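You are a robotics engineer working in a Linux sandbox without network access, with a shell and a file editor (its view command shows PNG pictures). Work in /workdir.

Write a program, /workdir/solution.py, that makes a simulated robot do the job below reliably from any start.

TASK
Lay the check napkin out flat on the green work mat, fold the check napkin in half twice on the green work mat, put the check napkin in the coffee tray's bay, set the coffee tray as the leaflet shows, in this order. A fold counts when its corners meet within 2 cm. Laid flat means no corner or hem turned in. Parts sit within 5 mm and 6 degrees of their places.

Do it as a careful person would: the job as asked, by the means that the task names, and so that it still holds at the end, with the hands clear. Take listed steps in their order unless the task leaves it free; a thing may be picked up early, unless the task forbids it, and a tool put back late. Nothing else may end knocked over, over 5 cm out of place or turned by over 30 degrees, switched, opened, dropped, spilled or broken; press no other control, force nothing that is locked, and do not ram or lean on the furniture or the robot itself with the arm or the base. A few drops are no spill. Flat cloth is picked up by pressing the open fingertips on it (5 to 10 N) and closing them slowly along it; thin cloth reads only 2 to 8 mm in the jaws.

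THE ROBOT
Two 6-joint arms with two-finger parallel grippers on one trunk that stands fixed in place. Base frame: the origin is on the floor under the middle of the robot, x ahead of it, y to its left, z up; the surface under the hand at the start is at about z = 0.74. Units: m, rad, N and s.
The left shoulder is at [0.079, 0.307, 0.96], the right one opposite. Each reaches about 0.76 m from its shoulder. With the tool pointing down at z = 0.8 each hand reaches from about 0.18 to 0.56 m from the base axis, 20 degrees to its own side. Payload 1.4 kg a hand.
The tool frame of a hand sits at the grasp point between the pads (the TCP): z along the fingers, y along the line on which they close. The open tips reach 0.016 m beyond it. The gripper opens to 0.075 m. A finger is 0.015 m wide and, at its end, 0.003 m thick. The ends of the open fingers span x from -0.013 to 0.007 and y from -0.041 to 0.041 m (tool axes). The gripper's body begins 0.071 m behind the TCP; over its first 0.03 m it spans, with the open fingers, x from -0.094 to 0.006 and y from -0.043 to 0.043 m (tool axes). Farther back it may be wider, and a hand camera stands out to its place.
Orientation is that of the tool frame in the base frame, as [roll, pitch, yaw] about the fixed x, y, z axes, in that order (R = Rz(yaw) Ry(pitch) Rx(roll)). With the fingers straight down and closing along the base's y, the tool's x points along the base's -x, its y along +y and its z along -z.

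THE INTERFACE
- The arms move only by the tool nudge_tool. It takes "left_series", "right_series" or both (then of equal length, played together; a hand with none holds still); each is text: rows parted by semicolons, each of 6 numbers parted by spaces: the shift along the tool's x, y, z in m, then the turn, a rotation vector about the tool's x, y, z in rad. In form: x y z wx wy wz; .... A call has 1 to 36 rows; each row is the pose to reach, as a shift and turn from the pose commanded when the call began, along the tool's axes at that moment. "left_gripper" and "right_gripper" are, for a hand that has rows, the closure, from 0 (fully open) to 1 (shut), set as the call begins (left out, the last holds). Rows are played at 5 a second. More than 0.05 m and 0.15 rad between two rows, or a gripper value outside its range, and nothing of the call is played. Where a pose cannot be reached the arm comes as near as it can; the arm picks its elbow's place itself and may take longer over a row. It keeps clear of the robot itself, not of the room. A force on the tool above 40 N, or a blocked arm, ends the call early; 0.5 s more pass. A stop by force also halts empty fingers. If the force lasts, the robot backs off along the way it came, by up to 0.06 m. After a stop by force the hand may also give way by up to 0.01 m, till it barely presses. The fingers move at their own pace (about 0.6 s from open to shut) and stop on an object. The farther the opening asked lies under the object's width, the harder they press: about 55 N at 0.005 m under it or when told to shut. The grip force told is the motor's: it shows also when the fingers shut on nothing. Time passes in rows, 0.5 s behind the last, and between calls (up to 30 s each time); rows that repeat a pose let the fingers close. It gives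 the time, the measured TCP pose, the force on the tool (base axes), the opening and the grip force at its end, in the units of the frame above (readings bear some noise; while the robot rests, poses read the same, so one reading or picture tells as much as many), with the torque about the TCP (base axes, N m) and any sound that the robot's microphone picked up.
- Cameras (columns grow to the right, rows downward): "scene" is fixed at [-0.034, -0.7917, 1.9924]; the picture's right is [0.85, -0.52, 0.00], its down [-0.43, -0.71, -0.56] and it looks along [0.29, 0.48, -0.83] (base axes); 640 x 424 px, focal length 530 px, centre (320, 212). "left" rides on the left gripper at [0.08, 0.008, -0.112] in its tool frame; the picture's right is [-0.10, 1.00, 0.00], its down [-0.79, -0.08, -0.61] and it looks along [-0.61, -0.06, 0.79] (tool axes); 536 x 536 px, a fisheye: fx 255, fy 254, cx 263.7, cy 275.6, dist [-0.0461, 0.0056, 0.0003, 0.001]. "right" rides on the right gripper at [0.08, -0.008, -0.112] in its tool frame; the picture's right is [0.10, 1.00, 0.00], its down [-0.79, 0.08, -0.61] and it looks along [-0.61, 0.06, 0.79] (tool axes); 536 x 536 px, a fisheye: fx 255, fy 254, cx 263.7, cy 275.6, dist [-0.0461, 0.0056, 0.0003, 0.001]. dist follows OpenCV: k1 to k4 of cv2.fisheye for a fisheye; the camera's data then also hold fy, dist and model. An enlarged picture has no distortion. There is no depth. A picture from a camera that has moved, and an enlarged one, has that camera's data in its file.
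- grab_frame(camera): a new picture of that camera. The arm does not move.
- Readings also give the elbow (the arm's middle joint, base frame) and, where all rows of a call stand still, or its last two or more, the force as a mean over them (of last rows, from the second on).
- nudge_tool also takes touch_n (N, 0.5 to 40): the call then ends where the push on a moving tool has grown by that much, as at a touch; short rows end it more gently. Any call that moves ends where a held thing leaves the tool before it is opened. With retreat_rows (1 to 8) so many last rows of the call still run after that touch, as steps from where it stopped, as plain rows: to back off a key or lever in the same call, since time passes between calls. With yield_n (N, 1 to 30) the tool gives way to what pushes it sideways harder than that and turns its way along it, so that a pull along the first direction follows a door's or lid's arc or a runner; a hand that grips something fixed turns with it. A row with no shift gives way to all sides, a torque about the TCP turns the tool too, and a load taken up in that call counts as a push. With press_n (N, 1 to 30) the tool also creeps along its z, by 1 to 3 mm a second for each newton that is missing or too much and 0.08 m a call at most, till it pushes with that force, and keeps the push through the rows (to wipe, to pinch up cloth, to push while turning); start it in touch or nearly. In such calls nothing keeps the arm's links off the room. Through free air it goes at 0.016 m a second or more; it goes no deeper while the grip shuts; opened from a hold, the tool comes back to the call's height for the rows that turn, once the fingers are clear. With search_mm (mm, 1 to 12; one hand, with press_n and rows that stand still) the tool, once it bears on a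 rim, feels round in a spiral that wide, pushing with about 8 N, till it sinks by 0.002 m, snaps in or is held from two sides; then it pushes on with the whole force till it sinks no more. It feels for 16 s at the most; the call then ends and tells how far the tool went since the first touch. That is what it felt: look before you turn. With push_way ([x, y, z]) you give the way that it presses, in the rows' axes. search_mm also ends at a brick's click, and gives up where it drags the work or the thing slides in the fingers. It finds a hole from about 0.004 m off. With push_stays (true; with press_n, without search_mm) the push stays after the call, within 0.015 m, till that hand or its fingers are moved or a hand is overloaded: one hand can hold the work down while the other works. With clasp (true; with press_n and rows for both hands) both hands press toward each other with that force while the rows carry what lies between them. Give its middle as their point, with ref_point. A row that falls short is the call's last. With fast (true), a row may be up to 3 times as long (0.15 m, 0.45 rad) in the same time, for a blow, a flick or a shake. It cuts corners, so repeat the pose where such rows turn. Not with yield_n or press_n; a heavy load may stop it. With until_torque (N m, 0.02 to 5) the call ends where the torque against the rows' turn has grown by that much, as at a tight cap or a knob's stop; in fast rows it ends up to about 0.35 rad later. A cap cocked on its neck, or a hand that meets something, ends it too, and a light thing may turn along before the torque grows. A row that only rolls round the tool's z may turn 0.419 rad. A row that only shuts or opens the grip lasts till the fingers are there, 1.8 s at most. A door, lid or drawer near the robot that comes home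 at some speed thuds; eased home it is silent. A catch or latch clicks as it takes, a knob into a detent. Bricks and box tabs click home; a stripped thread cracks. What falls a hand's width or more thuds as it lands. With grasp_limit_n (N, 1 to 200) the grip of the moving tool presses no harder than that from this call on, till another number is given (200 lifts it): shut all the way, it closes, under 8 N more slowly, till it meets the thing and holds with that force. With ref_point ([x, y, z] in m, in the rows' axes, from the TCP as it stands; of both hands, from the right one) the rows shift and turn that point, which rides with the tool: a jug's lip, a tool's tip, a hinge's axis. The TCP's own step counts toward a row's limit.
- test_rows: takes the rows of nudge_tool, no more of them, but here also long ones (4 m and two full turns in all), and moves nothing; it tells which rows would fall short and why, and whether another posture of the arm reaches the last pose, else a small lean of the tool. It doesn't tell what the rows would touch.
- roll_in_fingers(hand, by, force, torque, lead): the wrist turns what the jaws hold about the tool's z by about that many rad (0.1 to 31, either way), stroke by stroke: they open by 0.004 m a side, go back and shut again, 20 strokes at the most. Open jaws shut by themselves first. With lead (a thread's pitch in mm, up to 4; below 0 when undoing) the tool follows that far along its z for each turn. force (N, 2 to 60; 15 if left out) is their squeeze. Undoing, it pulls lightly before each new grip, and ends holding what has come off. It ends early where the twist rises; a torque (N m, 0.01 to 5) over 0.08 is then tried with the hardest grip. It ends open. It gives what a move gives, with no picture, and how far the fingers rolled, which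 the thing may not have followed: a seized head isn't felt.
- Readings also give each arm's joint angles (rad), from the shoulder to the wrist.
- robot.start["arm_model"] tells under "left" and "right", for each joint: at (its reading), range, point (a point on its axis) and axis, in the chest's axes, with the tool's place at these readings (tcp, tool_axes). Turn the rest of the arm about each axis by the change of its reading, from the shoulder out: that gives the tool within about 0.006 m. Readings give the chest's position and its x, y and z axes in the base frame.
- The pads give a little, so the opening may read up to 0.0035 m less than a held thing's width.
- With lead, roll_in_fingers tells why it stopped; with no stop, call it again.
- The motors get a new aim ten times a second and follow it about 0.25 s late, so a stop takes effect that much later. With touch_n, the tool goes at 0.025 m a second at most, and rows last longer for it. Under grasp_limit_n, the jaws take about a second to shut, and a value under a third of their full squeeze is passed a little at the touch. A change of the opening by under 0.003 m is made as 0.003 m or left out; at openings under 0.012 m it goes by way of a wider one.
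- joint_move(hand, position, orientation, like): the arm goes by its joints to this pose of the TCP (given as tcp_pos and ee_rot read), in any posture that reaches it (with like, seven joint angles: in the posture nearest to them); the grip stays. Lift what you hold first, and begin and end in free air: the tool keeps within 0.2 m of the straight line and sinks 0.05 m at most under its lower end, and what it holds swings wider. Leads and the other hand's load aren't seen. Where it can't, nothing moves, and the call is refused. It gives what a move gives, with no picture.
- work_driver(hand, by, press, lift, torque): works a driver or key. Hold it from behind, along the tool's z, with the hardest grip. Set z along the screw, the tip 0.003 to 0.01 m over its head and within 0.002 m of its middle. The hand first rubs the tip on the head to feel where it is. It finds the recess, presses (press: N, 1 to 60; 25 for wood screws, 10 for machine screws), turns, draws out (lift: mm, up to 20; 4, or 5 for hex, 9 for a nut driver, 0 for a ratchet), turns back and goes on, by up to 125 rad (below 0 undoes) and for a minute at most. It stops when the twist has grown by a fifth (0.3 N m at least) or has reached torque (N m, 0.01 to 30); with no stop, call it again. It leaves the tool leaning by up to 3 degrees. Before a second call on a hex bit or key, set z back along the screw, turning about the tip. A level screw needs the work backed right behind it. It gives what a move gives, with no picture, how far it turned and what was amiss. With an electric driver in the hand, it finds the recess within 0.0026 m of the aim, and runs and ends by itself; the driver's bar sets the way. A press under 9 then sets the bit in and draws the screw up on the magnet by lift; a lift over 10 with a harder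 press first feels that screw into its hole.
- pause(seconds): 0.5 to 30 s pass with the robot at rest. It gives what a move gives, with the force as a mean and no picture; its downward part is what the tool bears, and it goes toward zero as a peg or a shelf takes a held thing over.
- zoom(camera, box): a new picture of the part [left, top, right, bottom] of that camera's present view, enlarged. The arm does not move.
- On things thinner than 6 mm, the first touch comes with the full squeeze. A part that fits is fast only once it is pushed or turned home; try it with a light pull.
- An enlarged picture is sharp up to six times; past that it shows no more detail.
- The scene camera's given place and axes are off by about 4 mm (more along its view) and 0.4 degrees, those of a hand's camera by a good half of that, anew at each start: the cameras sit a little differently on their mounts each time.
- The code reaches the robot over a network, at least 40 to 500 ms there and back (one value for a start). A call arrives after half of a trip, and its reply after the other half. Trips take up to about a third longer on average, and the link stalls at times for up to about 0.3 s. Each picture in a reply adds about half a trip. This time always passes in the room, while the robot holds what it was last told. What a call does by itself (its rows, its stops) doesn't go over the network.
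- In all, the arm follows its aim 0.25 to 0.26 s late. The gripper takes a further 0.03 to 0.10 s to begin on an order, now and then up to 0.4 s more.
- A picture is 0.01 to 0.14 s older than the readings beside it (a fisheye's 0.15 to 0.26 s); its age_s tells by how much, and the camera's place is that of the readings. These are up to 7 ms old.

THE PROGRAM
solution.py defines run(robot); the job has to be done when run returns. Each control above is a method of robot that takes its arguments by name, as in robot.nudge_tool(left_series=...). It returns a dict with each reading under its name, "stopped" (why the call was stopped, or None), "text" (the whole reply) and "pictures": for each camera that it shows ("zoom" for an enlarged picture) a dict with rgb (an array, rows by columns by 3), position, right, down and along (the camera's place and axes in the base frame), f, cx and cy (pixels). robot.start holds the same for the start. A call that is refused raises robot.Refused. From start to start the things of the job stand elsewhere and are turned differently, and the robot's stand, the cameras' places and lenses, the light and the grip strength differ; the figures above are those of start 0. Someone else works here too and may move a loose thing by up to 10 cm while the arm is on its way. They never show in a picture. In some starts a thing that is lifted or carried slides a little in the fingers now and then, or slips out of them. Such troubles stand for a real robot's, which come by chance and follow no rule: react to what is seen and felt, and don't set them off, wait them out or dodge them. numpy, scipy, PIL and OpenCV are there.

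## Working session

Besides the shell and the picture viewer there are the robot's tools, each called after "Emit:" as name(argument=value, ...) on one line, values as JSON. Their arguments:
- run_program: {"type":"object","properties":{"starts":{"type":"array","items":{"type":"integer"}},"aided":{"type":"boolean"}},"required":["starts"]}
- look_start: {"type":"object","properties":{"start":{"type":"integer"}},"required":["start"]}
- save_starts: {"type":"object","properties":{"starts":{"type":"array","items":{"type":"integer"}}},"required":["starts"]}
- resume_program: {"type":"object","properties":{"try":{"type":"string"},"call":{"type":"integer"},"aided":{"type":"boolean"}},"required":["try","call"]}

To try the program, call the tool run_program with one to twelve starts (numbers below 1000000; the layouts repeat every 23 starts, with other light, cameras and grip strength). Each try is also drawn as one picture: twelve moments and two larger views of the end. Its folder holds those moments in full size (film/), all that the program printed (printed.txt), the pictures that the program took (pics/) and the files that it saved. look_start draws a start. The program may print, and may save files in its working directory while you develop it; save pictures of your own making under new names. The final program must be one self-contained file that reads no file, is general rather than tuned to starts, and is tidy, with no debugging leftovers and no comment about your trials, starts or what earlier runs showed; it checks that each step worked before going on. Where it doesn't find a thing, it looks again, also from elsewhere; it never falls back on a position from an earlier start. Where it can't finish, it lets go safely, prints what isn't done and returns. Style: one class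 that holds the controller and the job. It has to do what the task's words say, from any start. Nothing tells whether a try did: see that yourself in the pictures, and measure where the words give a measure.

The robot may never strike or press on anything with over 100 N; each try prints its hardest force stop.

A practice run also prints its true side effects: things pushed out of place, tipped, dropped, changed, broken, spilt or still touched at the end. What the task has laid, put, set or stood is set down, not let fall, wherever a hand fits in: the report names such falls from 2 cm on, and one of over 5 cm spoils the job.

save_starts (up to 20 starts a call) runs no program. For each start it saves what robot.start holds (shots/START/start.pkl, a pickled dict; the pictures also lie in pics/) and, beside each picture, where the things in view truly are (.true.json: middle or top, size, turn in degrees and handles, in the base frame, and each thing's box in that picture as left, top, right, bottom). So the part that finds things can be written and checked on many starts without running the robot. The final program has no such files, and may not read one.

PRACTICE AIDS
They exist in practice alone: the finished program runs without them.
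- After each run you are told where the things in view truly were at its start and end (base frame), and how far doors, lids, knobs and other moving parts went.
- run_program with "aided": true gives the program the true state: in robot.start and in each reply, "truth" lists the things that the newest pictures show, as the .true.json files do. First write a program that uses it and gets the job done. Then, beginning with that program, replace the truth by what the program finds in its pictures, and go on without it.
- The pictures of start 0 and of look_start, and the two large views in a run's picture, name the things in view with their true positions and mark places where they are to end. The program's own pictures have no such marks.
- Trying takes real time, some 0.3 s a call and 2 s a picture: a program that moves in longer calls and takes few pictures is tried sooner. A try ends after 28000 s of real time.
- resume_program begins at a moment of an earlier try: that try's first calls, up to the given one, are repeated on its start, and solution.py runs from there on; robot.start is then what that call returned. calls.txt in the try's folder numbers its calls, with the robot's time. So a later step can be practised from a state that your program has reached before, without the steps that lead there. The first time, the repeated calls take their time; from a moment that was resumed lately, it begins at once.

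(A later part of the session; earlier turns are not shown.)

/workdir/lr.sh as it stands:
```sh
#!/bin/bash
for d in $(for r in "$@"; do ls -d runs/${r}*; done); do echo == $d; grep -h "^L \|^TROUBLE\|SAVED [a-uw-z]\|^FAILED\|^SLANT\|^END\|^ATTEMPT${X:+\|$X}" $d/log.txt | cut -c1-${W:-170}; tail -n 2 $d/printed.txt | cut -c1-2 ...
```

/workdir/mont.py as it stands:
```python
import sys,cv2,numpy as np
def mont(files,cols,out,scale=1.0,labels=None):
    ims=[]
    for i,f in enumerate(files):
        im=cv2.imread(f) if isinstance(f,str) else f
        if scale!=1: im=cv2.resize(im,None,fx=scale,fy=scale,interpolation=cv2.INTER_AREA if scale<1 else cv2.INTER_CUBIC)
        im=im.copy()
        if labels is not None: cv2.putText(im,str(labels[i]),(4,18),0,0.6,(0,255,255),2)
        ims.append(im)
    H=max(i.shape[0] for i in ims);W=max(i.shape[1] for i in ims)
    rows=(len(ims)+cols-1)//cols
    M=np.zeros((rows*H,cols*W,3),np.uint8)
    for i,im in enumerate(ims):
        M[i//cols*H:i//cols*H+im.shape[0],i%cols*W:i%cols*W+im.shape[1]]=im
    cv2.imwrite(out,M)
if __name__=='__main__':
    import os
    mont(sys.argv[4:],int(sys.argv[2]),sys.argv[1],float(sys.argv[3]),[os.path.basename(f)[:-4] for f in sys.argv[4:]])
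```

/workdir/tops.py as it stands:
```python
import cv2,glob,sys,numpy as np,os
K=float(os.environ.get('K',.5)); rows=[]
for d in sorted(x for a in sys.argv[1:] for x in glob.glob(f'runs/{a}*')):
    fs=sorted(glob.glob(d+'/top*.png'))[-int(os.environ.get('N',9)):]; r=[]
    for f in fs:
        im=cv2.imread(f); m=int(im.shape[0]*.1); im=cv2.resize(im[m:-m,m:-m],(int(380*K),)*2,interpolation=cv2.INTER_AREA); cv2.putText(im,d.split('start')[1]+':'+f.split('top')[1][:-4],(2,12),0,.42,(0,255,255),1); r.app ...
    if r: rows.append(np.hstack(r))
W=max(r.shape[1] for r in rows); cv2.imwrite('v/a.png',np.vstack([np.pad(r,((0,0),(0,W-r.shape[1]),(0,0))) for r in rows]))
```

Emit:
run_program(starts=[31,32,33,35,39], aided=true)

```text
start 31: the program ran to its end; ended at 269 s after 171 calls; force stops 0; side effects: none; picture: runs/098_start31/film.png
truly, at the start (base frame, m): check napkin middle [0.481, 0.085, 0.763], its own corners [[0.52, 0.213, 0.743], [0.489, 0.096, 0.74], [0.372, -0.01, 0.741], [0.527, 0.076, 0.751]], 20% lying open; coffee tray's bay top [0.524, -0.193, 0.746], turned -86.0 degrees; coffee tray middle [0.619, -0.186, 0.75], turned -86.0 degrees; blue coffee beaker middle [0.33, 0.41, 0.771], turned -82.0 degrees; blue coffee beaker middle [0.426, 0.339, 0.771], turned -82.0 degrees; cream pourer middle [0.51, 0.351, 0.778], turned -82.0 degrees; small tumbler middle [0.498, 0.435, 0.782], turned -82.0 degrees; small tumbler middle [0.594, 0.364, 0.782], turned -82.0 degrees; yellow sugar pot middle [0.414, 0.423, 0.77], turned -82.0 degrees; sugar pot lid middle [0.342, 0.326, 0.759], turned -82.0 degrees; crockery tray middle [0.462, 0.387, 0.746], turned -82.0 degrees
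truly, at the end (base frame, m): check napkin middle [0.408, -0.012, 0.742], its own corners [[0.54, -0.196, 0.741], [0.288, -0.153, 0.747], [0.293, 0.166, 0.741], [0.562, 0.125, 0.74]], 80% lying open; green work mat top [0.52, 0.1, 0.74], turned 0.0 degrees; coffee tray's bay top [0.404, -0.445, 0.746], turned -87.0 degrees; coffee tray middle [0.499, -0.441, 0.75], turned -87.0 degrees; blue coffee beaker middle [0.33, 0.41, 0.771], turned -82.0 degrees; blue coffee beaker middle [0.426, 0.339, 0.771], turned -82.0 degrees; cream pourer middle [0.51, 0.351, 0.778], turned -82.0 degrees; small tumbler middle [0.498, 0.435, 0.782], turned -82.0 degrees; small tumbler middle [0.594, 0.364, 0.782], turned -82.0 degrees; yellow sugar pot middle [0.414, 0.423, 0.77], turned -82.0 degrees; sugar pot lid middle [0.342, 0.326, 0.759], turned -82.0 degrees; crockery tray middle [0.462, 0.387, 0.746], turned -82.0 degrees

start 32: the program ran to its end; ended at 273 s after 179 calls; force stops 0; side effects: none; picture: runs/098_start32/film.png
truly, at the start (base frame, m): check napkin middle [0.48, 0.036, 0.765], its own corners [[0.516, 0.164, 0.743], [0.489, 0.046, 0.74], [0.371, -0.043, 0.748], [0.525, 0.027, 0.747]], 21% lying open; green work mat top [0.52, 0.05, 0.74], turned 0.0 degrees; coffee tray's bay top [0.446, -0.169, 0.746], turned -106.0 degrees; coffee tray middle [0.537, -0.196, 0.75], turned -106.0 degrees; blue coffee beaker middle [0.365, 0.445, 0.771], turned -99.0 degrees; blue coffee beaker middle [0.435, 0.348, 0.771], turned -99.0 degrees; cream pourer middle [0.519, 0.334, 0.778], turned -99.0 degrees; small tumbler middle [0.533, 0.418, 0.782], turned -99.0 degrees; small tumbler middle [0.603, 0.32, 0.782], turned -99.0 degrees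; yellow sugar pot middle [0.449, 0.432, 0.77], turned -99.0 degrees; sugar pot lid middle [0.351, 0.362, 0.759], turned -99.0 degrees; crockery tray middle [0.484, 0.383, 0.746], turned -99.0 degrees
truly, at the end (base frame, m): check napkin middle [0.399, 0.001, 0.742], its own corners [[0.556, -0.168, 0.743], [0.274, -0.162, 0.741], [0.27, 0.163, 0.743], [0.551, 0.167, 0.741]], 84% lying open; green work mat top [0.52, 0.05, 0.74], turned 0.0 degrees; coffee tray middle [0.499, -0.445, 0.75], turned -89.0 degrees; blue coffee beaker middle [0.365, 0.445, 0.771], turned -99.0 degrees; blue coffee beaker middle [0.435, 0.348, 0.771], turned -99.0 degrees; cream pourer middle [0.519, 0.334, 0.778], turned -99.0 degrees; small tumbler middle [0.533, 0.418, 0.782], turned -99.0 degrees; small tumbler middle [0.603, 0.32, 0.782], turned -99.0 degrees; yellow sugar pot middle [0.449, 0.432, 0.77], turned -99.0 degrees; sugar pot lid middle [0.351, 0.362, 0.759], turned -99.0 degrees; crockery tray middle [0.484, 0.383, 0.746], turned -99.0 degrees

start 33: the program ran to its end; ended at 220 s after 150 calls; force stops 0; side effects: none; picture: runs/098_start33/film.png
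truly, at the start (base frame, m): check napkin middle [0.531, 0.085, 0.763], its own corners [[0.57, 0.213, 0.743], [0.539, 0.096, 0.74], [0.422, -0.01, 0.741], [0.577, 0.076, 0.751]], 20% lying open; green work mat top [0.57, 0.1, 0.74], turned 0.0 degrees; coffee tray's bay top [0.458, -0.276, 0.746], turned -84.0 degrees; coffee tray middle [0.552, -0.266, 0.75], turned -84.0 degrees; blue coffee beaker middle [0.413, 0.469, 0.771], turned -95.0 degrees; blue coffee beaker middle [0.49, 0.377, 0.771], turned -95.0 degrees; cream pourer middle [0.575, 0.37, 0.778], turned -95.0 degrees; small tumbler middle [0.582, 0.455, 0.782], turned -95.0 degrees; small tumbler middle [0.659, 0.363, 0.782], turned -95.0 degrees; yellow sugar pot middle [0.497, 0.462, 0.77], turned -95.0 degrees; sugar pot lid middle [0.405, 0.385, 0.759], turned -95.0 degrees; crockery tray middle [0.536, 0.416, 0.746], turned -95.0 degrees
truly, at the end (base frame, m): check napkin middle [0.462, 0.01, 0.745], its own corners [[0.685, 0.019, 0.741], [0.412, -0.163, 0.741], [0.295, -0.081, 0.744], [0.529, 0.151, 0.741]], 64% lying open; green work mat top [0.57, 0.1, 0.74], turned 0.0 degrees; coffee tray middle [0.542, -0.483, 0.75], turned -89.0 degrees; blue coffee beaker middle [0.413, 0.469, 0.771], turned -95.0 degrees; blue coffee beaker middle [0.49, 0.377, 0.771], turned -95.0 degrees; cream pourer middle [0.575, 0.37, 0.778], turned -95.0 degrees; small tumbler middle [0.582, 0.455, 0.782], turned -95.0 degrees; small tumbler middle [0.659, 0.363, 0.782], turned -95.0 degrees; yellow sugar pot middle [0.497, 0.462, 0.77], turned -95.0 degrees; sugar pot lid middle [0.405, 0.385, 0.759], turned -95.0 degrees; crockery tray middle [0.536, 0.416, 0.746], turned -95.0 degrees

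start 35: the program ran to its end; ended at 273 s after 186 calls; force stops 0; side effects: none; picture: runs/098_start35/film.png
truly, at the start (base frame, m): check napkin middle [0.377, 0.035, 0.762], its own corners [[0.417, 0.16, 0.743], [0.388, 0.046, 0.74], [0.271, -0.059, 0.743], [0.425, 0.03, 0.768]], 21% lying open; green work mat top [0.42, 0.05, 0.74], turned 0.0 degrees; coffee tray's bay top [0.32, -0.197, 0.746], turned -89.0 degrees; coffee tray middle [0.415, -0.196, 0.75], turned -89.0 degrees; blue coffee beaker middle [0.261, 0.419, 0.771], turned -89.0 degrees; blue coffee beaker middle [0.347, 0.335, 0.771], turned -89.0 degrees; cream pourer middle [0.432, 0.337, 0.778], turned -89.0 degrees; small tumbler middle [0.431, 0.422, 0.782], turned -89.0 degrees; small tumbler middle [0.517, 0.338, 0.782], turned -89.0 degrees; yellow sugar pot middle [0.346, 0.42, 0.77], turned -89.0 degrees; sugar pot lid middle [0.262, 0.334, 0.759], turned -89.0 degrees; crockery tray middle [0.389, 0.379, 0.746], turned -89.0 degrees
truly, at the end (base frame, m): check napkin middle [0.411, 0.019, 0.744], its own corners [[0.562, -0.145, 0.741], [0.341, -0.138, 0.74], [0.284, 0.157, 0.742], [0.547, 0.186, 0.741]], 68% lying open; green work mat top [0.42, 0.05, 0.74], turned 0.0 degrees; coffee tray's bay top [0.354, -0.451, 0.746], turned -89.0 degrees; coffee tray middle [0.449, -0.45, 0.75], turned -89.0 degrees; blue coffee beaker middle [0.261, 0.419, 0.771], turned -89.0 degrees; blue coffee beaker middle [0.347, 0.335, 0.771], turned -89.0 degrees; cream pourer middle [0.432, 0.337, 0.778], turned -89.0 degrees; small tumbler middle [0.431, 0.422, 0.782], turned -89.0 degrees; small tumbler middle [0.517, 0.338, 0.782], turned -89.0 degrees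; yellow sugar pot middle [0.346, 0.42, 0.77], turned -89.0 degrees; sugar pot lid middle [0.262, 0.334, 0.759], turned -89.0 degrees; crockery tray middle [0.389, 0.379, 0.746], turned -89.0 degrees

start 39: the program ran to its end; ended at 258 s after 165 calls; force stops 0; side effects: none; picture: runs/098_start39/film.png
truly, at the start (base frame, m): check napkin middle [0.477, 0.085, 0.762], its own corners [[0.518, 0.211, 0.743], [0.489, 0.096, 0.74], [0.371, -0.001, 0.744], [0.523, 0.08, 0.769]], 20% lying open; coffee tray's bay top [0.459, -0.135, 0.746], turned -91.0 degrees; coffee tray middle [0.554, -0.137, 0.75], turned -91.0 degrees; blue coffee beaker middle [0.366, 0.507, 0.771], turned -98.0 degrees; blue coffee beaker middle [0.438, 0.411, 0.771], turned -98.0 degrees; cream pourer middle [0.522, 0.399, 0.778], turned -98.0 degrees; small tumbler middle [0.534, 0.484, 0.782], turned -98.0 degrees; small tumbler middle [0.607, 0.388, 0.782], turned -98.0 degrees; yellow sugar pot middle [0.45, 0.495, 0.77], turned -98.0 degrees; sugar pot lid middle [0.354, 0.423, 0.759], turned -98.0 degrees; crockery tray middle [0.486, 0.447, 0.746], turned -98.0 degrees
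truly, at the end (base frame, m): check napkin middle [0.383, -0.012, 0.742], its own corners [[0.517, -0.19, 0.741], [0.265, -0.157, 0.749], [0.269, 0.164, 0.741], [0.549, 0.141, 0.741]], 80% lying open; green work mat top [0.52, 0.1, 0.74], turned 0.0 degrees; coffee tray middle [0.494, -0.446, 0.75], turned -89.0 degrees; blue coffee beaker middle [0.366, 0.507, 0.771], turned -98.0 degrees; blue coffee beaker middle [0.438, 0.411, 0.771], turned -98.0 degrees; cream pourer middle [0.522, 0.399, 0.778], turned -98.0 degrees; small tumbler middle [0.534, 0.484, 0.782], turned -98.0 degrees; small tumbler middle [0.607, 0.388, 0.782], turned -98.0 degrees; yellow sugar pot middle [0.45, 0.495, 0.77], turned -98.0 degrees; sugar pot lid middle [0.354, 0.423, 0.759], turned -98.0 degrees; crockery tray middle [0.486, 0.447, 0.746], turned -98.0 degrees
```

```bash
cd /workdir && W=150 ./lr.sh 098; K=.66 N=11 python3 tops.py 098; cat snaps.py
```

```text
== runs/098_start31
L 8 {}
L folds None then spread () open 0.2 y [117, 0, -106, -20] x [31, 0, -117, 38] z [3, 0, 1, 11] D [44, 121, 137, 158, 178, 268] top 75 hz 297 t 44.2
L folds None then spread () open 0.59 y [150, 0, -290, -98] x [-211, 0, -153, -90] z [19, 1, 1, 1] D [133, 202, 260, 277, 328, 444] top 23 hz 302 t 83
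L folds 0 then napkin (-90,) open 0.95 y [10, 0, -328, -317] x [-316, 0, 3, -318] z [1, 1, 1, 1] D [316, 321, 327, 328, 449, 465] top 11 hz 300 t 132.
L folds 0 then _ridge () open 0.93 y [315, 0, -38, 280] x [-18, 0, -314, -345] z [1, 1, 1, 1] D [316, 316, 320, 329, 444, 461] top 13 hz 341 t 150.6
L folds None then napkin (-90,) open 0.82 y [328, 0, -7, 322] x [6, 0, -270, -276] z [1, 1, 1, 2] D [270, 282, 328, 329, 424, 434] top 11 hz 298 t 201
L folds None then _ridge () open 0.8 y [34, 0, 270, 296] x [324, 0, -38, 293] z [1, 1, 1, 2] D [264, 273, 326, 332, 416, 432] top 13 hz 301 t 216.5
L folds None open 0.8 y [-43, 0, 319, 278] x [252, 0, 5, 274] z [1, 7, 1, 0] D [256, 272, 319, 322, 390, 438] top 15 hz 297 t 268.7
== runs/098_start32
L 9 {'stroke': 0.064}
L folds None then spread () open 0.22 y [116, 0, -100, -23] x [23, 0, -128, 35] z [1, 0, 1, 6] D [42, 118, 140, 162, 180, 264] top 70 hz 299 t 43.7
L folds None then spread () open 0.59 y [170, 0, -285, -124] x [-224, 0, -168, -77] z [1, 1, 1, 2] D [146, 185, 281, 329, 331, 458] top 16 hz 301 t 88
L folds None then napkin (-90,) open 0.93 y [-5, 0, -329, -332] x [-314, 0, 24, -303] z [3, 1, 1, 1] D [314, 327, 327, 330, 449, 468] top 25 hz 301 t 
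L folds None then _ridge () open 0.9 y [298, 0, -58, 249] x [-37, 0, -321, -365] z [3, 1, 1, 1] D [300, 310, 326, 332, 442, 455] top 23 hz 338 t 156.1
L folds None then napkin (-90,) open 0.82 y [331, 0, -9, 316] x [-1, 0, -274, -282] z [3, 1, 8, 1] D [274, 281, 325, 331, 424, 436] top 10 hz 298 t 20
L folds None then _ridge () open 0.79 y [43, 0, 268, 296] x [322, 0, -47, 285] z [3, 1, 3, 1] D [256, 272, 325, 333, 411, 432] top 15 hz 299 t 221.5
L folds None open 0.84 y [-6, 0, 325, 329] x [282, 0, -4, 277] z [3, 1, 3, 1] D [281, 282, 325, 335, 430, 437] top 12 hz 298 t 272.2
== runs/098_start33
L 10 {'back': 0.02}
L folds None then spread () open 0.2 y [117, 0, -106, -20] x [31, 0, -117, 38] z [3, 0, 1, 11] D [44, 121, 137, 158, 178, 268] top 75 hz 297 t 37.3
L folds None then spread () open 0.54 y [159, 0, -270, -88] x [-229, 0, -188, -62] z [8, 1, 1, 3] D [108, 221, 279, 298, 329, 431] top 28 hz 298 t 74.
L folds None then napkin (-90,) open 0.94 y [-5, 0, -315, -331] x [-322, 0, 21, -288] z [1, 1, 11, 1] D [310, 316, 322, 328, 439, 462] top 17 hz 299 t
L folds None then _ridge () open 0.75 y [266, 0, -139, -14] x [-192, 0, -291, -367] z [1, 1, 11, 1] D [147, 323, 328, 330, 367, 417] top 38 hz 301 t 1
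L folds None then napkin (-90,) open 0.78 y [327, 0, -46, 281] x [-34, 0, -254, -245] z [1, 1, 7, 1] D [216, 258, 327, 329, 373, 433] top 26 hz 298 t 
L folds None then _ridge () open 0.64 y [182, 0, 82, 314] x [273, 0, -117, 117] z [1, 1, 4, 1] D [143, 204, 328, 330, 335, 403] top 31 hz 300 t 207.3
FAILED a pose is out of reach
L folds None open 0.64 y [182, 0, 82, 314] x [273, 0, -117, 117] z [1, 1, 4, 1] D [143, 204, 328, 330, 335, 403] top 31 hz 300 t 219.6
== runs/098_start35
L 12 {'flap': 0.06}
L folds None then spread () open 0.21 y [113, 0, -105, -20] x [28, 0, -119, 33] z [2, 0, 1, 33] D [51, 116, 137, 159, 177, 263] top 66 hz 300 t 42.3
L folds None then spread () open 0.56 y [136, 0, -294, -151] x [-185, 0, -117, -58] z [1, 1, 1, 10] D [155, 162, 230, 314, 316, 435] top 27 hz 303 t 8
L folds 0 then napkin (-90,) open 0.96 y [18, 0, -332, -310] x [-318, 0, 1, -318] z [1, 2, 1, 1] D [319, 320, 328, 332, 444, 474] top 9 hz 298 t 131.7
L folds None then _ridge () open 0.84 y [293, 0, -39, 231] x [-15, 0, -330, -339] z [1, 2, 1, 1] D [270, 293, 330, 332, 410, 458] top 29 hz 343 t 150.
L folds None then napkin (-90,) open 0.71 y [329, 0, 7, 337] x [21, 0, -198, -214] z [1, 2, 1, 2] D [198, 235, 330, 330, 389, 399] top 16 hz 297 t 199
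L folds None then _ridge () open 0.69 y [16, 0, 194, 248] x [325, 0, -16, 311] z [1, 2, 1, 2] D [195, 232, 325, 331, 385, 398] top 16 hz 339 t 217.5
L folds None open 0.68 y [-7, 0, 295, 324] x [221, 0, -57, 206] z [1, 0, 2, 1] D [221, 265, 300, 331, 384, 410] top 27 hz 299 t 272.6
== runs/098_start39
L 16 {'stroke': 0.064}
L folds None then spread () open 0.28 y [62, 0, -281, -113] x [32, 0, -70, 25] z [1, 1, 1, 18] D [70, 117, 176, 194, 290, 358] top 50 hz 337 t 51.5
L folds None then spread () open 0.53 y [161, 0, -258, -63] x [-204, 0, -203, -56] z [4, 3, 1, 3] D [84, 244, 260, 268, 328, 419] top 30 hz 299 t 89.7
L folds 0 then napkin (-90,) open 0.95 y [-6, 0, -325, -328] x [-320, 0, 12, -315] z [1, 3, 1, 1] D [320, 322, 325, 327, 455, 460] top 10 hz 299 t 137
L folds None then _ridge () open 0.8 y [249, 0, -109, 189] x [-42, 0, -311, -365] z [1, 3, 1, 1] D [253, 303, 329, 330, 411, 448] top 29 hz 339 t 153.
L folds None then napkin (-90,) open 0.82 y [330, 0, 2, 333] x [9, 0, -270, -268] z [1, 3, 7, 1] D [270, 277, 330, 331, 427, 431] top 17 hz 297 t 197.
L folds None then _ridge () open 0.79 y [25, 0, 270, 284] x [326, 0, -22, 308] z [1, 3, 5, 1] D [260, 271, 327, 330, 419, 426] top 17 hz 339 t 214.9
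L folds None open 0.8 y [-33, 0, 321, 298] x [252, 0, 4, 284] z [1, 9, 1, 1] D [254, 281, 321, 333, 412, 432] top 16 hz 299 t 257.6
import cv2,glob,sys
from mont import mont
fs=[f for d in sys.argv[2:] for p in('snap','top') for f in sorted(glob.glob(glob.glob(f'runs/{d}*')[0]+f'/{p}*.png'))]
sz=cv2.imread(fs[0]).shape[1::-1] if "snap" in fs[0] else (270,230)
import os; K=float(os.environ.get("K",.8))
def ld(f):
    im=cv2.imread(f); return cv2.resize(im[70:-70,45:-45],sz,interpolation=cv2.INTER_AREA) if '/top' in f else im
mont([cv2.resize(ld(f),None,fx=K,fy=K,interpolation=cv2.INTER_AREA) for f in fs],int(sys.argv[1]),"v/a.png",1,[f[5:8]+f.split('/')[-1][4:-4] for f in fs])
```

View /workdir/v/a.png

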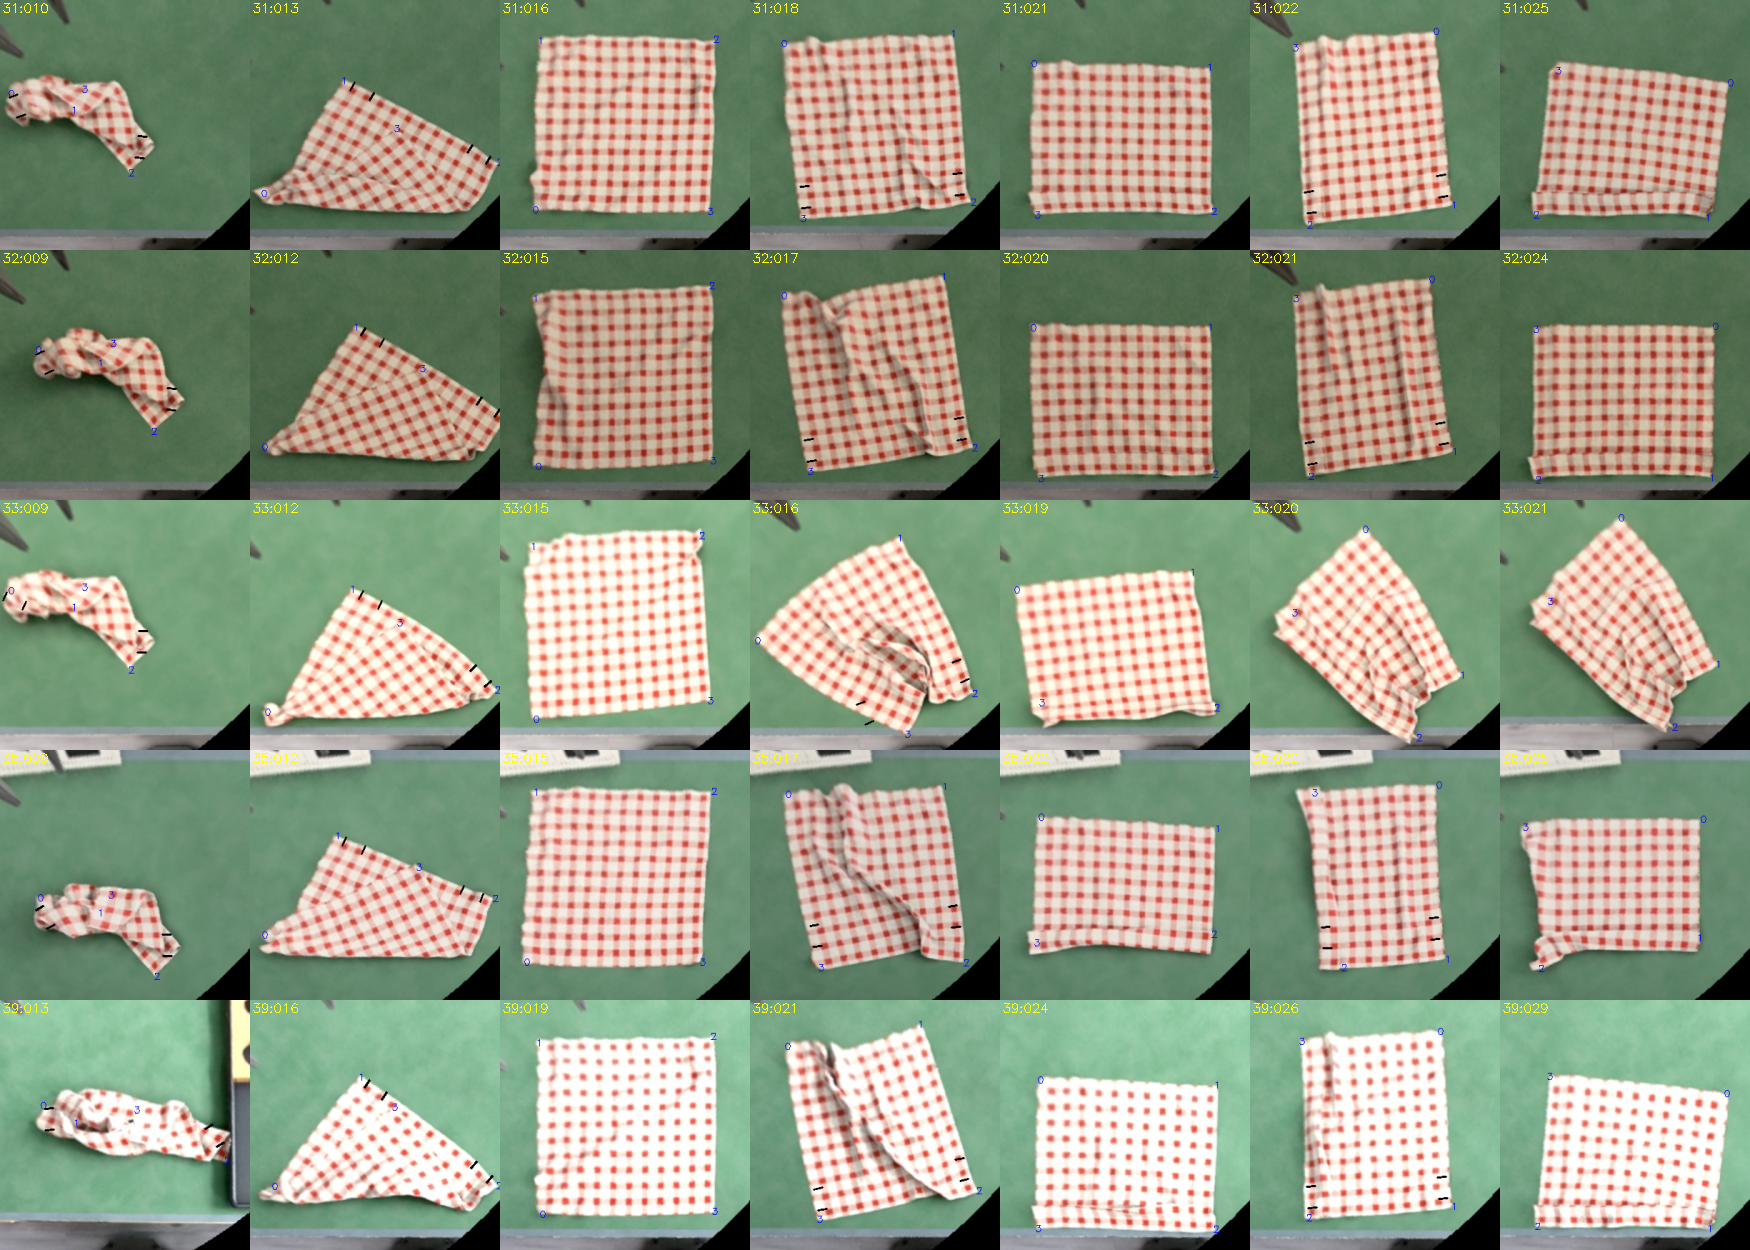

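```bash
cd /workdir && ls runs/098_start31 | grep snap; python3 - <<'E'
import cv2,glob,numpy as np
rows=[]
for s in (31,32,35):
    fs=sorted(glob.glob(f'runs/098_start{s}/snap*.png'))[3:]
    r=[]
    for f in fs:
        im=cv2.imread(f); cv2.putText(im,f.split('_')[-1][:-4],(2,12),0,.45,(0,255,255),1); r.append(im)
    rows.append(np.hstack(r))
cv2.imwrite('v/a.png',np.vstack(rows))
E
awk '/then _ridge/{f++} f==1' runs/098_start31/log.txt | cut -c1-150 | sed -n '18,52p'
```

```text
snap001_l_turn.png
snap002_l_turned.png
snap003_l_press.png
snap004_l_shut.png
snap005_l_high.png
snap006_l_down.png
snap007_l_down.png
snap008_l_level.png
snap009_l_ironed.png
  pinch<pinch c110 t 171.4 338 l [0.319 0.128 0.751] err [-1.  2. -1.] F [-0.1, -0.1, -1.0] w 0.002 32.2
  pinch<pinch c110 t 171.4 338 r [ 0.344 -0.154  0.748] err [-6. -4. -4.] F [-0.3, 0.4, -0.9] w 0.0021 25.7
W [0.002, 0.0021]
  hang<spread_by_ridge c111 t 174.8 350 l [0.446 0.138 1.084] err [-1.  0. -1.] F [-1.0, 0.0, -1.1] w 0.002 32.0
  hang<spread_by_ridge c111 t 174.8 350 r [ 0.446 -0.138  1.086] err [-1.  1.  1.] F [0.4, -0.1, -1.7] w 0.0021 25.9
  hang<spread_by_ridge c112 t 175.7 353 l [0.445 0.147 1.083] err [-2.  1. -2.] F [2.3, -1.7, 1.3] w 0.002 32.6
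  hang<spread_by_ridge c112 t 175.7 353 r [ 0.448 -0.145  1.086] err [0. 1. 1.] F [-0.3, -0.5, -0.9] w 0.0021 25.6
  hang<spread_by_ridge c113 t 176.6 357 l [0.445 0.153 1.083] err [-3. -0. -2.] F [1.8, -1.0, 1.7] w 0.002 32.2
  hang<spread_by_ridge c113 t 176.6 357 r [ 0.447 -0.153  1.084] err [-0.  1. -1.] F [2.3, 1.8, 1.6] w 0.0021 26.5
  hang<spread_by_ridge c114 t 177.5 360 l [0.445 0.155 1.084] err [-2. -6. -1.] F [2.6, -1.9, 2.2] w 0.002 31.5
  hang<spread_by_ridge c114 t 177.5 360 r [ 0.447 -0.155  1.085] err [-1.  6. -0.] F [2.5, 1.5, 2.4] w 0.0021 26.0
SPAN 0.3218426082112154 0.30993064578688556
NAP hang [[0.455, 0.166, 0.803], [0.452, -0.154, 0.809], [0.451, -0.17, 1.071], [0.445, 0.164, 1.053]] 0.06 1.098
  lay<spread_by_ridge c115 t 180.2 369 l [0.669 0.151 1.021] err [ 2. -2. -9.] F [2.8, -1.0, 0.2] w 0.002 32.0
  lay<spread_by_ridge c115 t 180.2 369 r [ 0.665 -0.152  1.036] err [-2.  2.  6.] F [0.0, 0.1, 0.0] w 0.0021 26.9
  lay<spread_by_ridge c117 t 184.8 382 l [0.35  0.151 0.773] err [-0. -2. -1.] F [2.5, -0.9, -0.7] w 0.002 32.1
  lay<spread_by_ridge c117 t 184.8 382 r [ 0.351 -0.152  0.772] err [ 1.  2. -2.] F [2.7, 1.7, -0.3] w 0.002 25.9
  lay<spread_by_ridge c119 t 187.8 391 l [0.354 0.152 0.744] err [ 1. -2. -0.] F [0.3, -1.0, 0.1] w 0.002 32.1
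  lay<spread_by_ridge c119 t 187.8 391 r [ 0.354 -0.152  0.744] err [ 1.  1. -0.] F [0.4, 0.1, 0.6] w 0.002 26.0
  press_on_cloth<spread_by_ridge c121 t 190.2 399 l [0.352 0.148 0.74 ] err [-3.  1. -3.] F [1.0, -0.5, 6.1] w 0.002 31.8
  press_on_cloth<spread_by_ridge c121 t 190.2 399 r [ 0.352 -0.148  0.741] err [-2. -1. -2.] F [1.8, -0.1, 6.1] w 0.002 25.5
  press_on_cloth<work_jaws c123 t 191.3 403 l [0.353 0.148 0.741] err [ 4.  0. -2.] F [1.7, 0.3, 5.3] w 0.0108 0.1
  press_on_cloth<work_jaws c123 t 191.3 403 r [ 0.354 -0.148  0.741] err [ 5. -1. -1.] F [2.2, -0.3, 4.8] w 0.0109 0.1
  press_on_cloth<work_jaws c124 t 192.7 406 l [0.347 0.148 0.741] err [ 3.  0. -2.] F [2.3, -0.1, 4.1] w 0.0207 0.0
  press_on_cloth<work_jaws c124 t 192.7 406 r [ 0.351 -0.148  0.741] err [ 7. -0. -1.] F [2.1, 0.7, 5.2] w 0.0209 0.0
  press_on_cloth<work_jaws c125 t 194.0 409 l [0.343 0.148 0.741] err [ 4.  1. -2.] F [2.4, 1.0, 4.1] w 0.0316 0.0
  press_on_cloth<work_jaws c125 t 194.0 409 r [ 0.346 -0.148  0.742] err [ 8. -0. -1.] F [2.0, -0.1, 5.8] w 0.0316 0.1
  press_on_cloth<work_jaws c126 t 195.0 412 l [0.338 0.148 0.741] err [ 4.  1. -2.] F [2.2, -0.2, 4.4] w 0.0414 0.0
  press_on_cloth<work_jaws c126 t 195.0 412 r [ 0.34  -0.148  0.742] err [ 7. -0. -1.] F [2.6, 0.9, 5.7] w 0.0414 0.1
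  spread_by_ridge<step c128 t 196.7 416 l [0.335 0.15  0.855] err [ 1.  2. -0.] F [0.3, 0.3, -1.7] w 0.0416 0.2
  spread_by_ridge<step c128 t 196.7 416 r [ 0.334 -0.15   0.855] err [ 1. -2. -0.] F [0.1, -0.6, -0.5] w 0.0416 0.0
  find_napkin<find_napkin c129 t 201.0 419 l [0.257 0.437 0.967] err [ 0. -1. -3.] F [-1.1, -1.2, -1.7] w 0.0416 0.0
  find_napkin<find_napkin c129 t 201.0 419 r [ 0.366 -0.072  1.038] err [ 0.  0. -2.] F [-1.5, -0.9, -1.9] w 0.0416 0.1
  view 21 right find_napkin
NAP look [[0.575, 0.17, 0.741], [0.569, -0.158, 0.741], [0.299, -0.165, 0.741], [0.293, 0.164, 0.742]] 0.82 0.751
```

View /workdir/v/a.png

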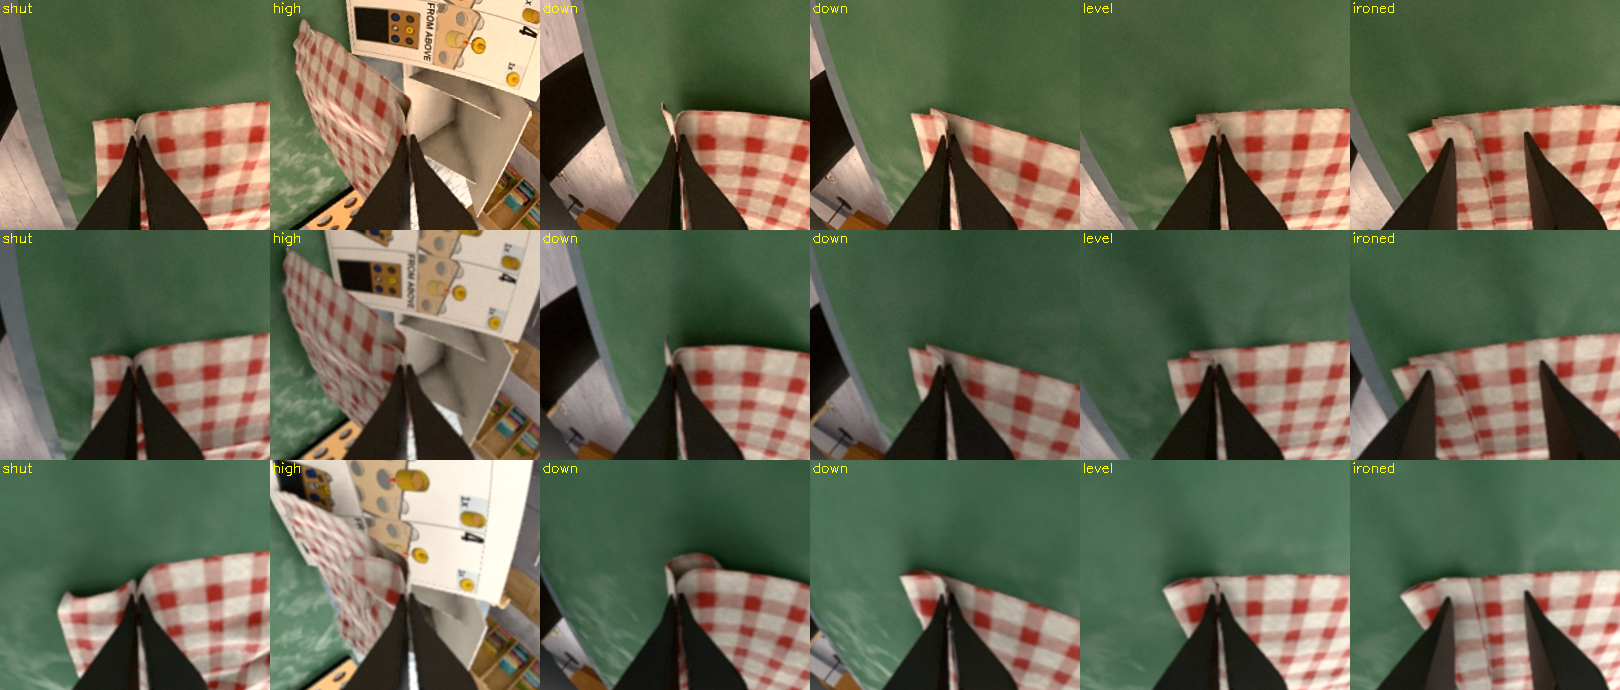

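```bash
cd /workdir && grep -h "turn_napkin<" runs/098_start3[1235]/log.txt runs/098_start39/log.txt | awk 'NR%8>=3 && NR%8<=6' | cut -c20-130 | head -40; grep -h "^SIGHT" runs/098_start33/log.txt | tail -1
```

```text
c83 t 138.5 275 l [0.347 0.114 0.738] err [-3. -0.  6.] F [-0.5, 1.5, 7.8] w 0.0 45.6
c83 t 138.5 275 r [ 0.577 -0.111  0.741] err [2. 0. 9.] F [0.6, 1.8, 7.2] w 0.0 46.3
c85 t 142.8 286 l [0.567 0.118 0.741] err [-6.  6.  9.] F [-1.6, 1.2, 3.3] w 0.0 46.1
c85 t 142.8 286 r [ 0.359 -0.11   0.74 ] err [9. 1. 8.] F [1.1, -1.2, 5.6] w 0.0 45.8
c132 t 207.0 427 l [0.327 0.114 0.739] err [-3.  1.  7.] F [-1.4, 2.2, 7.5] w 0.0 45.3
c132 t 207.0 427 r [ 0.541 -0.1    0.74 ] err [-1. -1.  8.] F [-1.7, -1.3, 3.2] w 0.0 46.6
c133 t 211.1 441 l [0.563 0.109 0.742] err [-3.  5. 10.] F [2.1, -0.4, 4.0] w 0.0 45.4
c133 t 211.1 441 r [ 0.367 -0.104  0.74 ] err [11.  0.  8.] F [2.3, -1.3, 4.6] w 0.0 46.5
c94 t 144.1 285 l [0.346 0.113 0.739] err [-3.  0.  7.] F [-1.4, 0.8, 8.2] w 0.0 41.7
c94 t 144.1 285 r [ 0.578 -0.111  0.744] err [ 3.  2. 12.] F [0.4, 0.8, 7.7] w 0.0 44.7
c96 t 148.5 296 l [0.579 0.114 0.742] err [ 0.  3. 10.] F [-2.1, 1.4, 3.7] w 0.0 41.3
c96 t 148.5 296 r [ 0.368 -0.11   0.742] err [13.  2. 10.] F [2.5, -0.8, 6.0] w 0.0 44.5
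c141 t 211.0 439 l [0.311 0.112 0.74 ] err [-3. -0.  8.] F [-0.9, 1.0, 9.6] w 0.0 44.4
c141 t 211.0 439 r [ 0.526 -0.102  0.743] err [-1. -2. 11.] F [-0.2, 1.0, 6.5] w 0.0 41.5
c142 t 215.9 455 l [0.571 0.106 0.746] err [-0.  2. 14.] F [-4.3, 2.4, 3.9] w 0.0 44.1
c142 t 215.9 455 r [ 0.372 -0.101  0.743] err [10.  4. 11.] F [2.5, -0.9, 5.3] w 0.0 40.9
c83 t 127.8 246 l [0.397 0.13  0.741] err [ 0. -0.  9.] F [-0.3, 1.6, 7.2] w 0.0 35.3
c83 t 127.8 246 r [ 0.627 -0.094  0.746] err [ 4.  2. 14.] F [-4.6, -1.8, 3.7] w 0.0 37.7
c85 t 132.2 260 l [0.614 0.119 0.746] err [-4.  7. 14.] F [-5.6, 1.5, 5.8] w 0.0 35.6
c85 t 132.2 260 r [ 0.406 -0.111  0.743] err [11.  1. 11.] F [1.3, -0.4, 6.3] w 0.0 37.8
c137 t 197.1 427 l [0.358 0.126 0.741] err [-1.  1.  9.] F [-0.2, 1.7, 7.9] w 0.0 38.5
c137 t 197.1 427 r [ 0.574 -0.085  0.746] err [ 4.  2. 14.] F [0.4, 0.7, 5.0] w 0.0 37.1
c138 t 201.8 441 l [0.614 0.104 0.748] err [ 3. -1. 16.] F [-3.2, 2.0, 1.0] w 0.0 38.0
c138 t 201.8 441 r [ 0.413 -0.104  0.744] err [11.  1. 12.] F [2.6, -0.6, 5.0] w 0.0 37.7
c91 t 137.0 293 l [0.337 0.13  0.74 ] err [-4. -0.  8.] F [-0.6, 2.1, 8.4] w 0.0 41.2
c91 t 137.0 293 r [ 0.573 -0.095  0.744] err [ 5.  2. 12.] F [0.0, 0.4, 2.6] w 0.0 38.8
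c93 t 142.5 309 l [0.571 0.112 0.742] err [ 1.  0. 10.] F [-2.8, 2.0, 1.7] w 0.0 41.6
c93 t 142.5 309 r [ 0.355 -0.113  0.743] err [ 8. -1. 11.] F [1.0, -2.3, 6.7] w 0.0 38.8
c141 t 205.5 469 l [0.355 0.085 0.741] err [-3. -0.  9.] F [-1.5, 1.3, 8.5] w 0.0 41.7
c141 t 205.5 469 r [ 0.523 -0.077  0.744] err [ 2. -0. 12.] F [0.7, 2.6, 8.6] w 0.0 42.0
c142 t 210.1 483 l [0.535 0.081 0.744] err [-4.  1. 12.] F [1.3, -1.0, 5.5] w 0.0 41.5
c142 t 210.1 483 r [ 0.384 -0.079  0.743] err [ 5.  1. 11.] F [-0.7, -2.0, 2.8] w 0.0 41.1
c89 t 142.5 283 l [0.34 0.11 0.74] err [-3. -0.  8.] F [-0.4, 1.6, 8.7] w 0.0 37.3
c89 t 142.5 283 r [ 0.569 -0.117  0.742] err [-1. -1. 10.] F [3.3, 2.7, 7.7] w 0.0 43.7
c91 t 146.7 294 l [0.573 0.112 0.745] err [ 3. -0. 13.] F [1.9, 0.6, 2.4] w 0.0 37.7
c91 t 146.7 294 r [ 0.359 -0.109  0.741] err [11.  2.  9.] F [1.8, -0.7, 5.9] w 0.0 44.1
c132 t 203.1 427 l [0.302 0.098 0.741] err [-1. -0.  9.] F [-0.8, 1.6, 8.2] w 0.0 41.0
c132 t 203.1 427 r [ 0.503 -0.101  0.741] err [ 1. -0.  9.] F [1.9, 1.0, 6.5] w 0.0 43.5
c133 t 207.9 442 l [0.558 0.099 0.745] err [ 1.  2. 13.] F [1.1, -0.8, 3.7] w 0.0 40.8
c133 t 207.9 442 r [ 0.372 -0.095  0.741] err [11.  2.  9.] F [2.3, -0.5, 5.0] w 0.0 43.7
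SIGHT right [ 0.5453 -0.4886  1.1426] 2 [[0.0, -0.3, -0.5, -5.5, 0.4, -1.5, -26.1, -1.4, -0.4, 0.5, 0.3, -0.6], [-0.1, -0.3, -0.0, 0.8, -1.8, 3.4, 3.6, -8.1, -1.8, 0.3, -0.8, -1.8]] cpu 0.7
```

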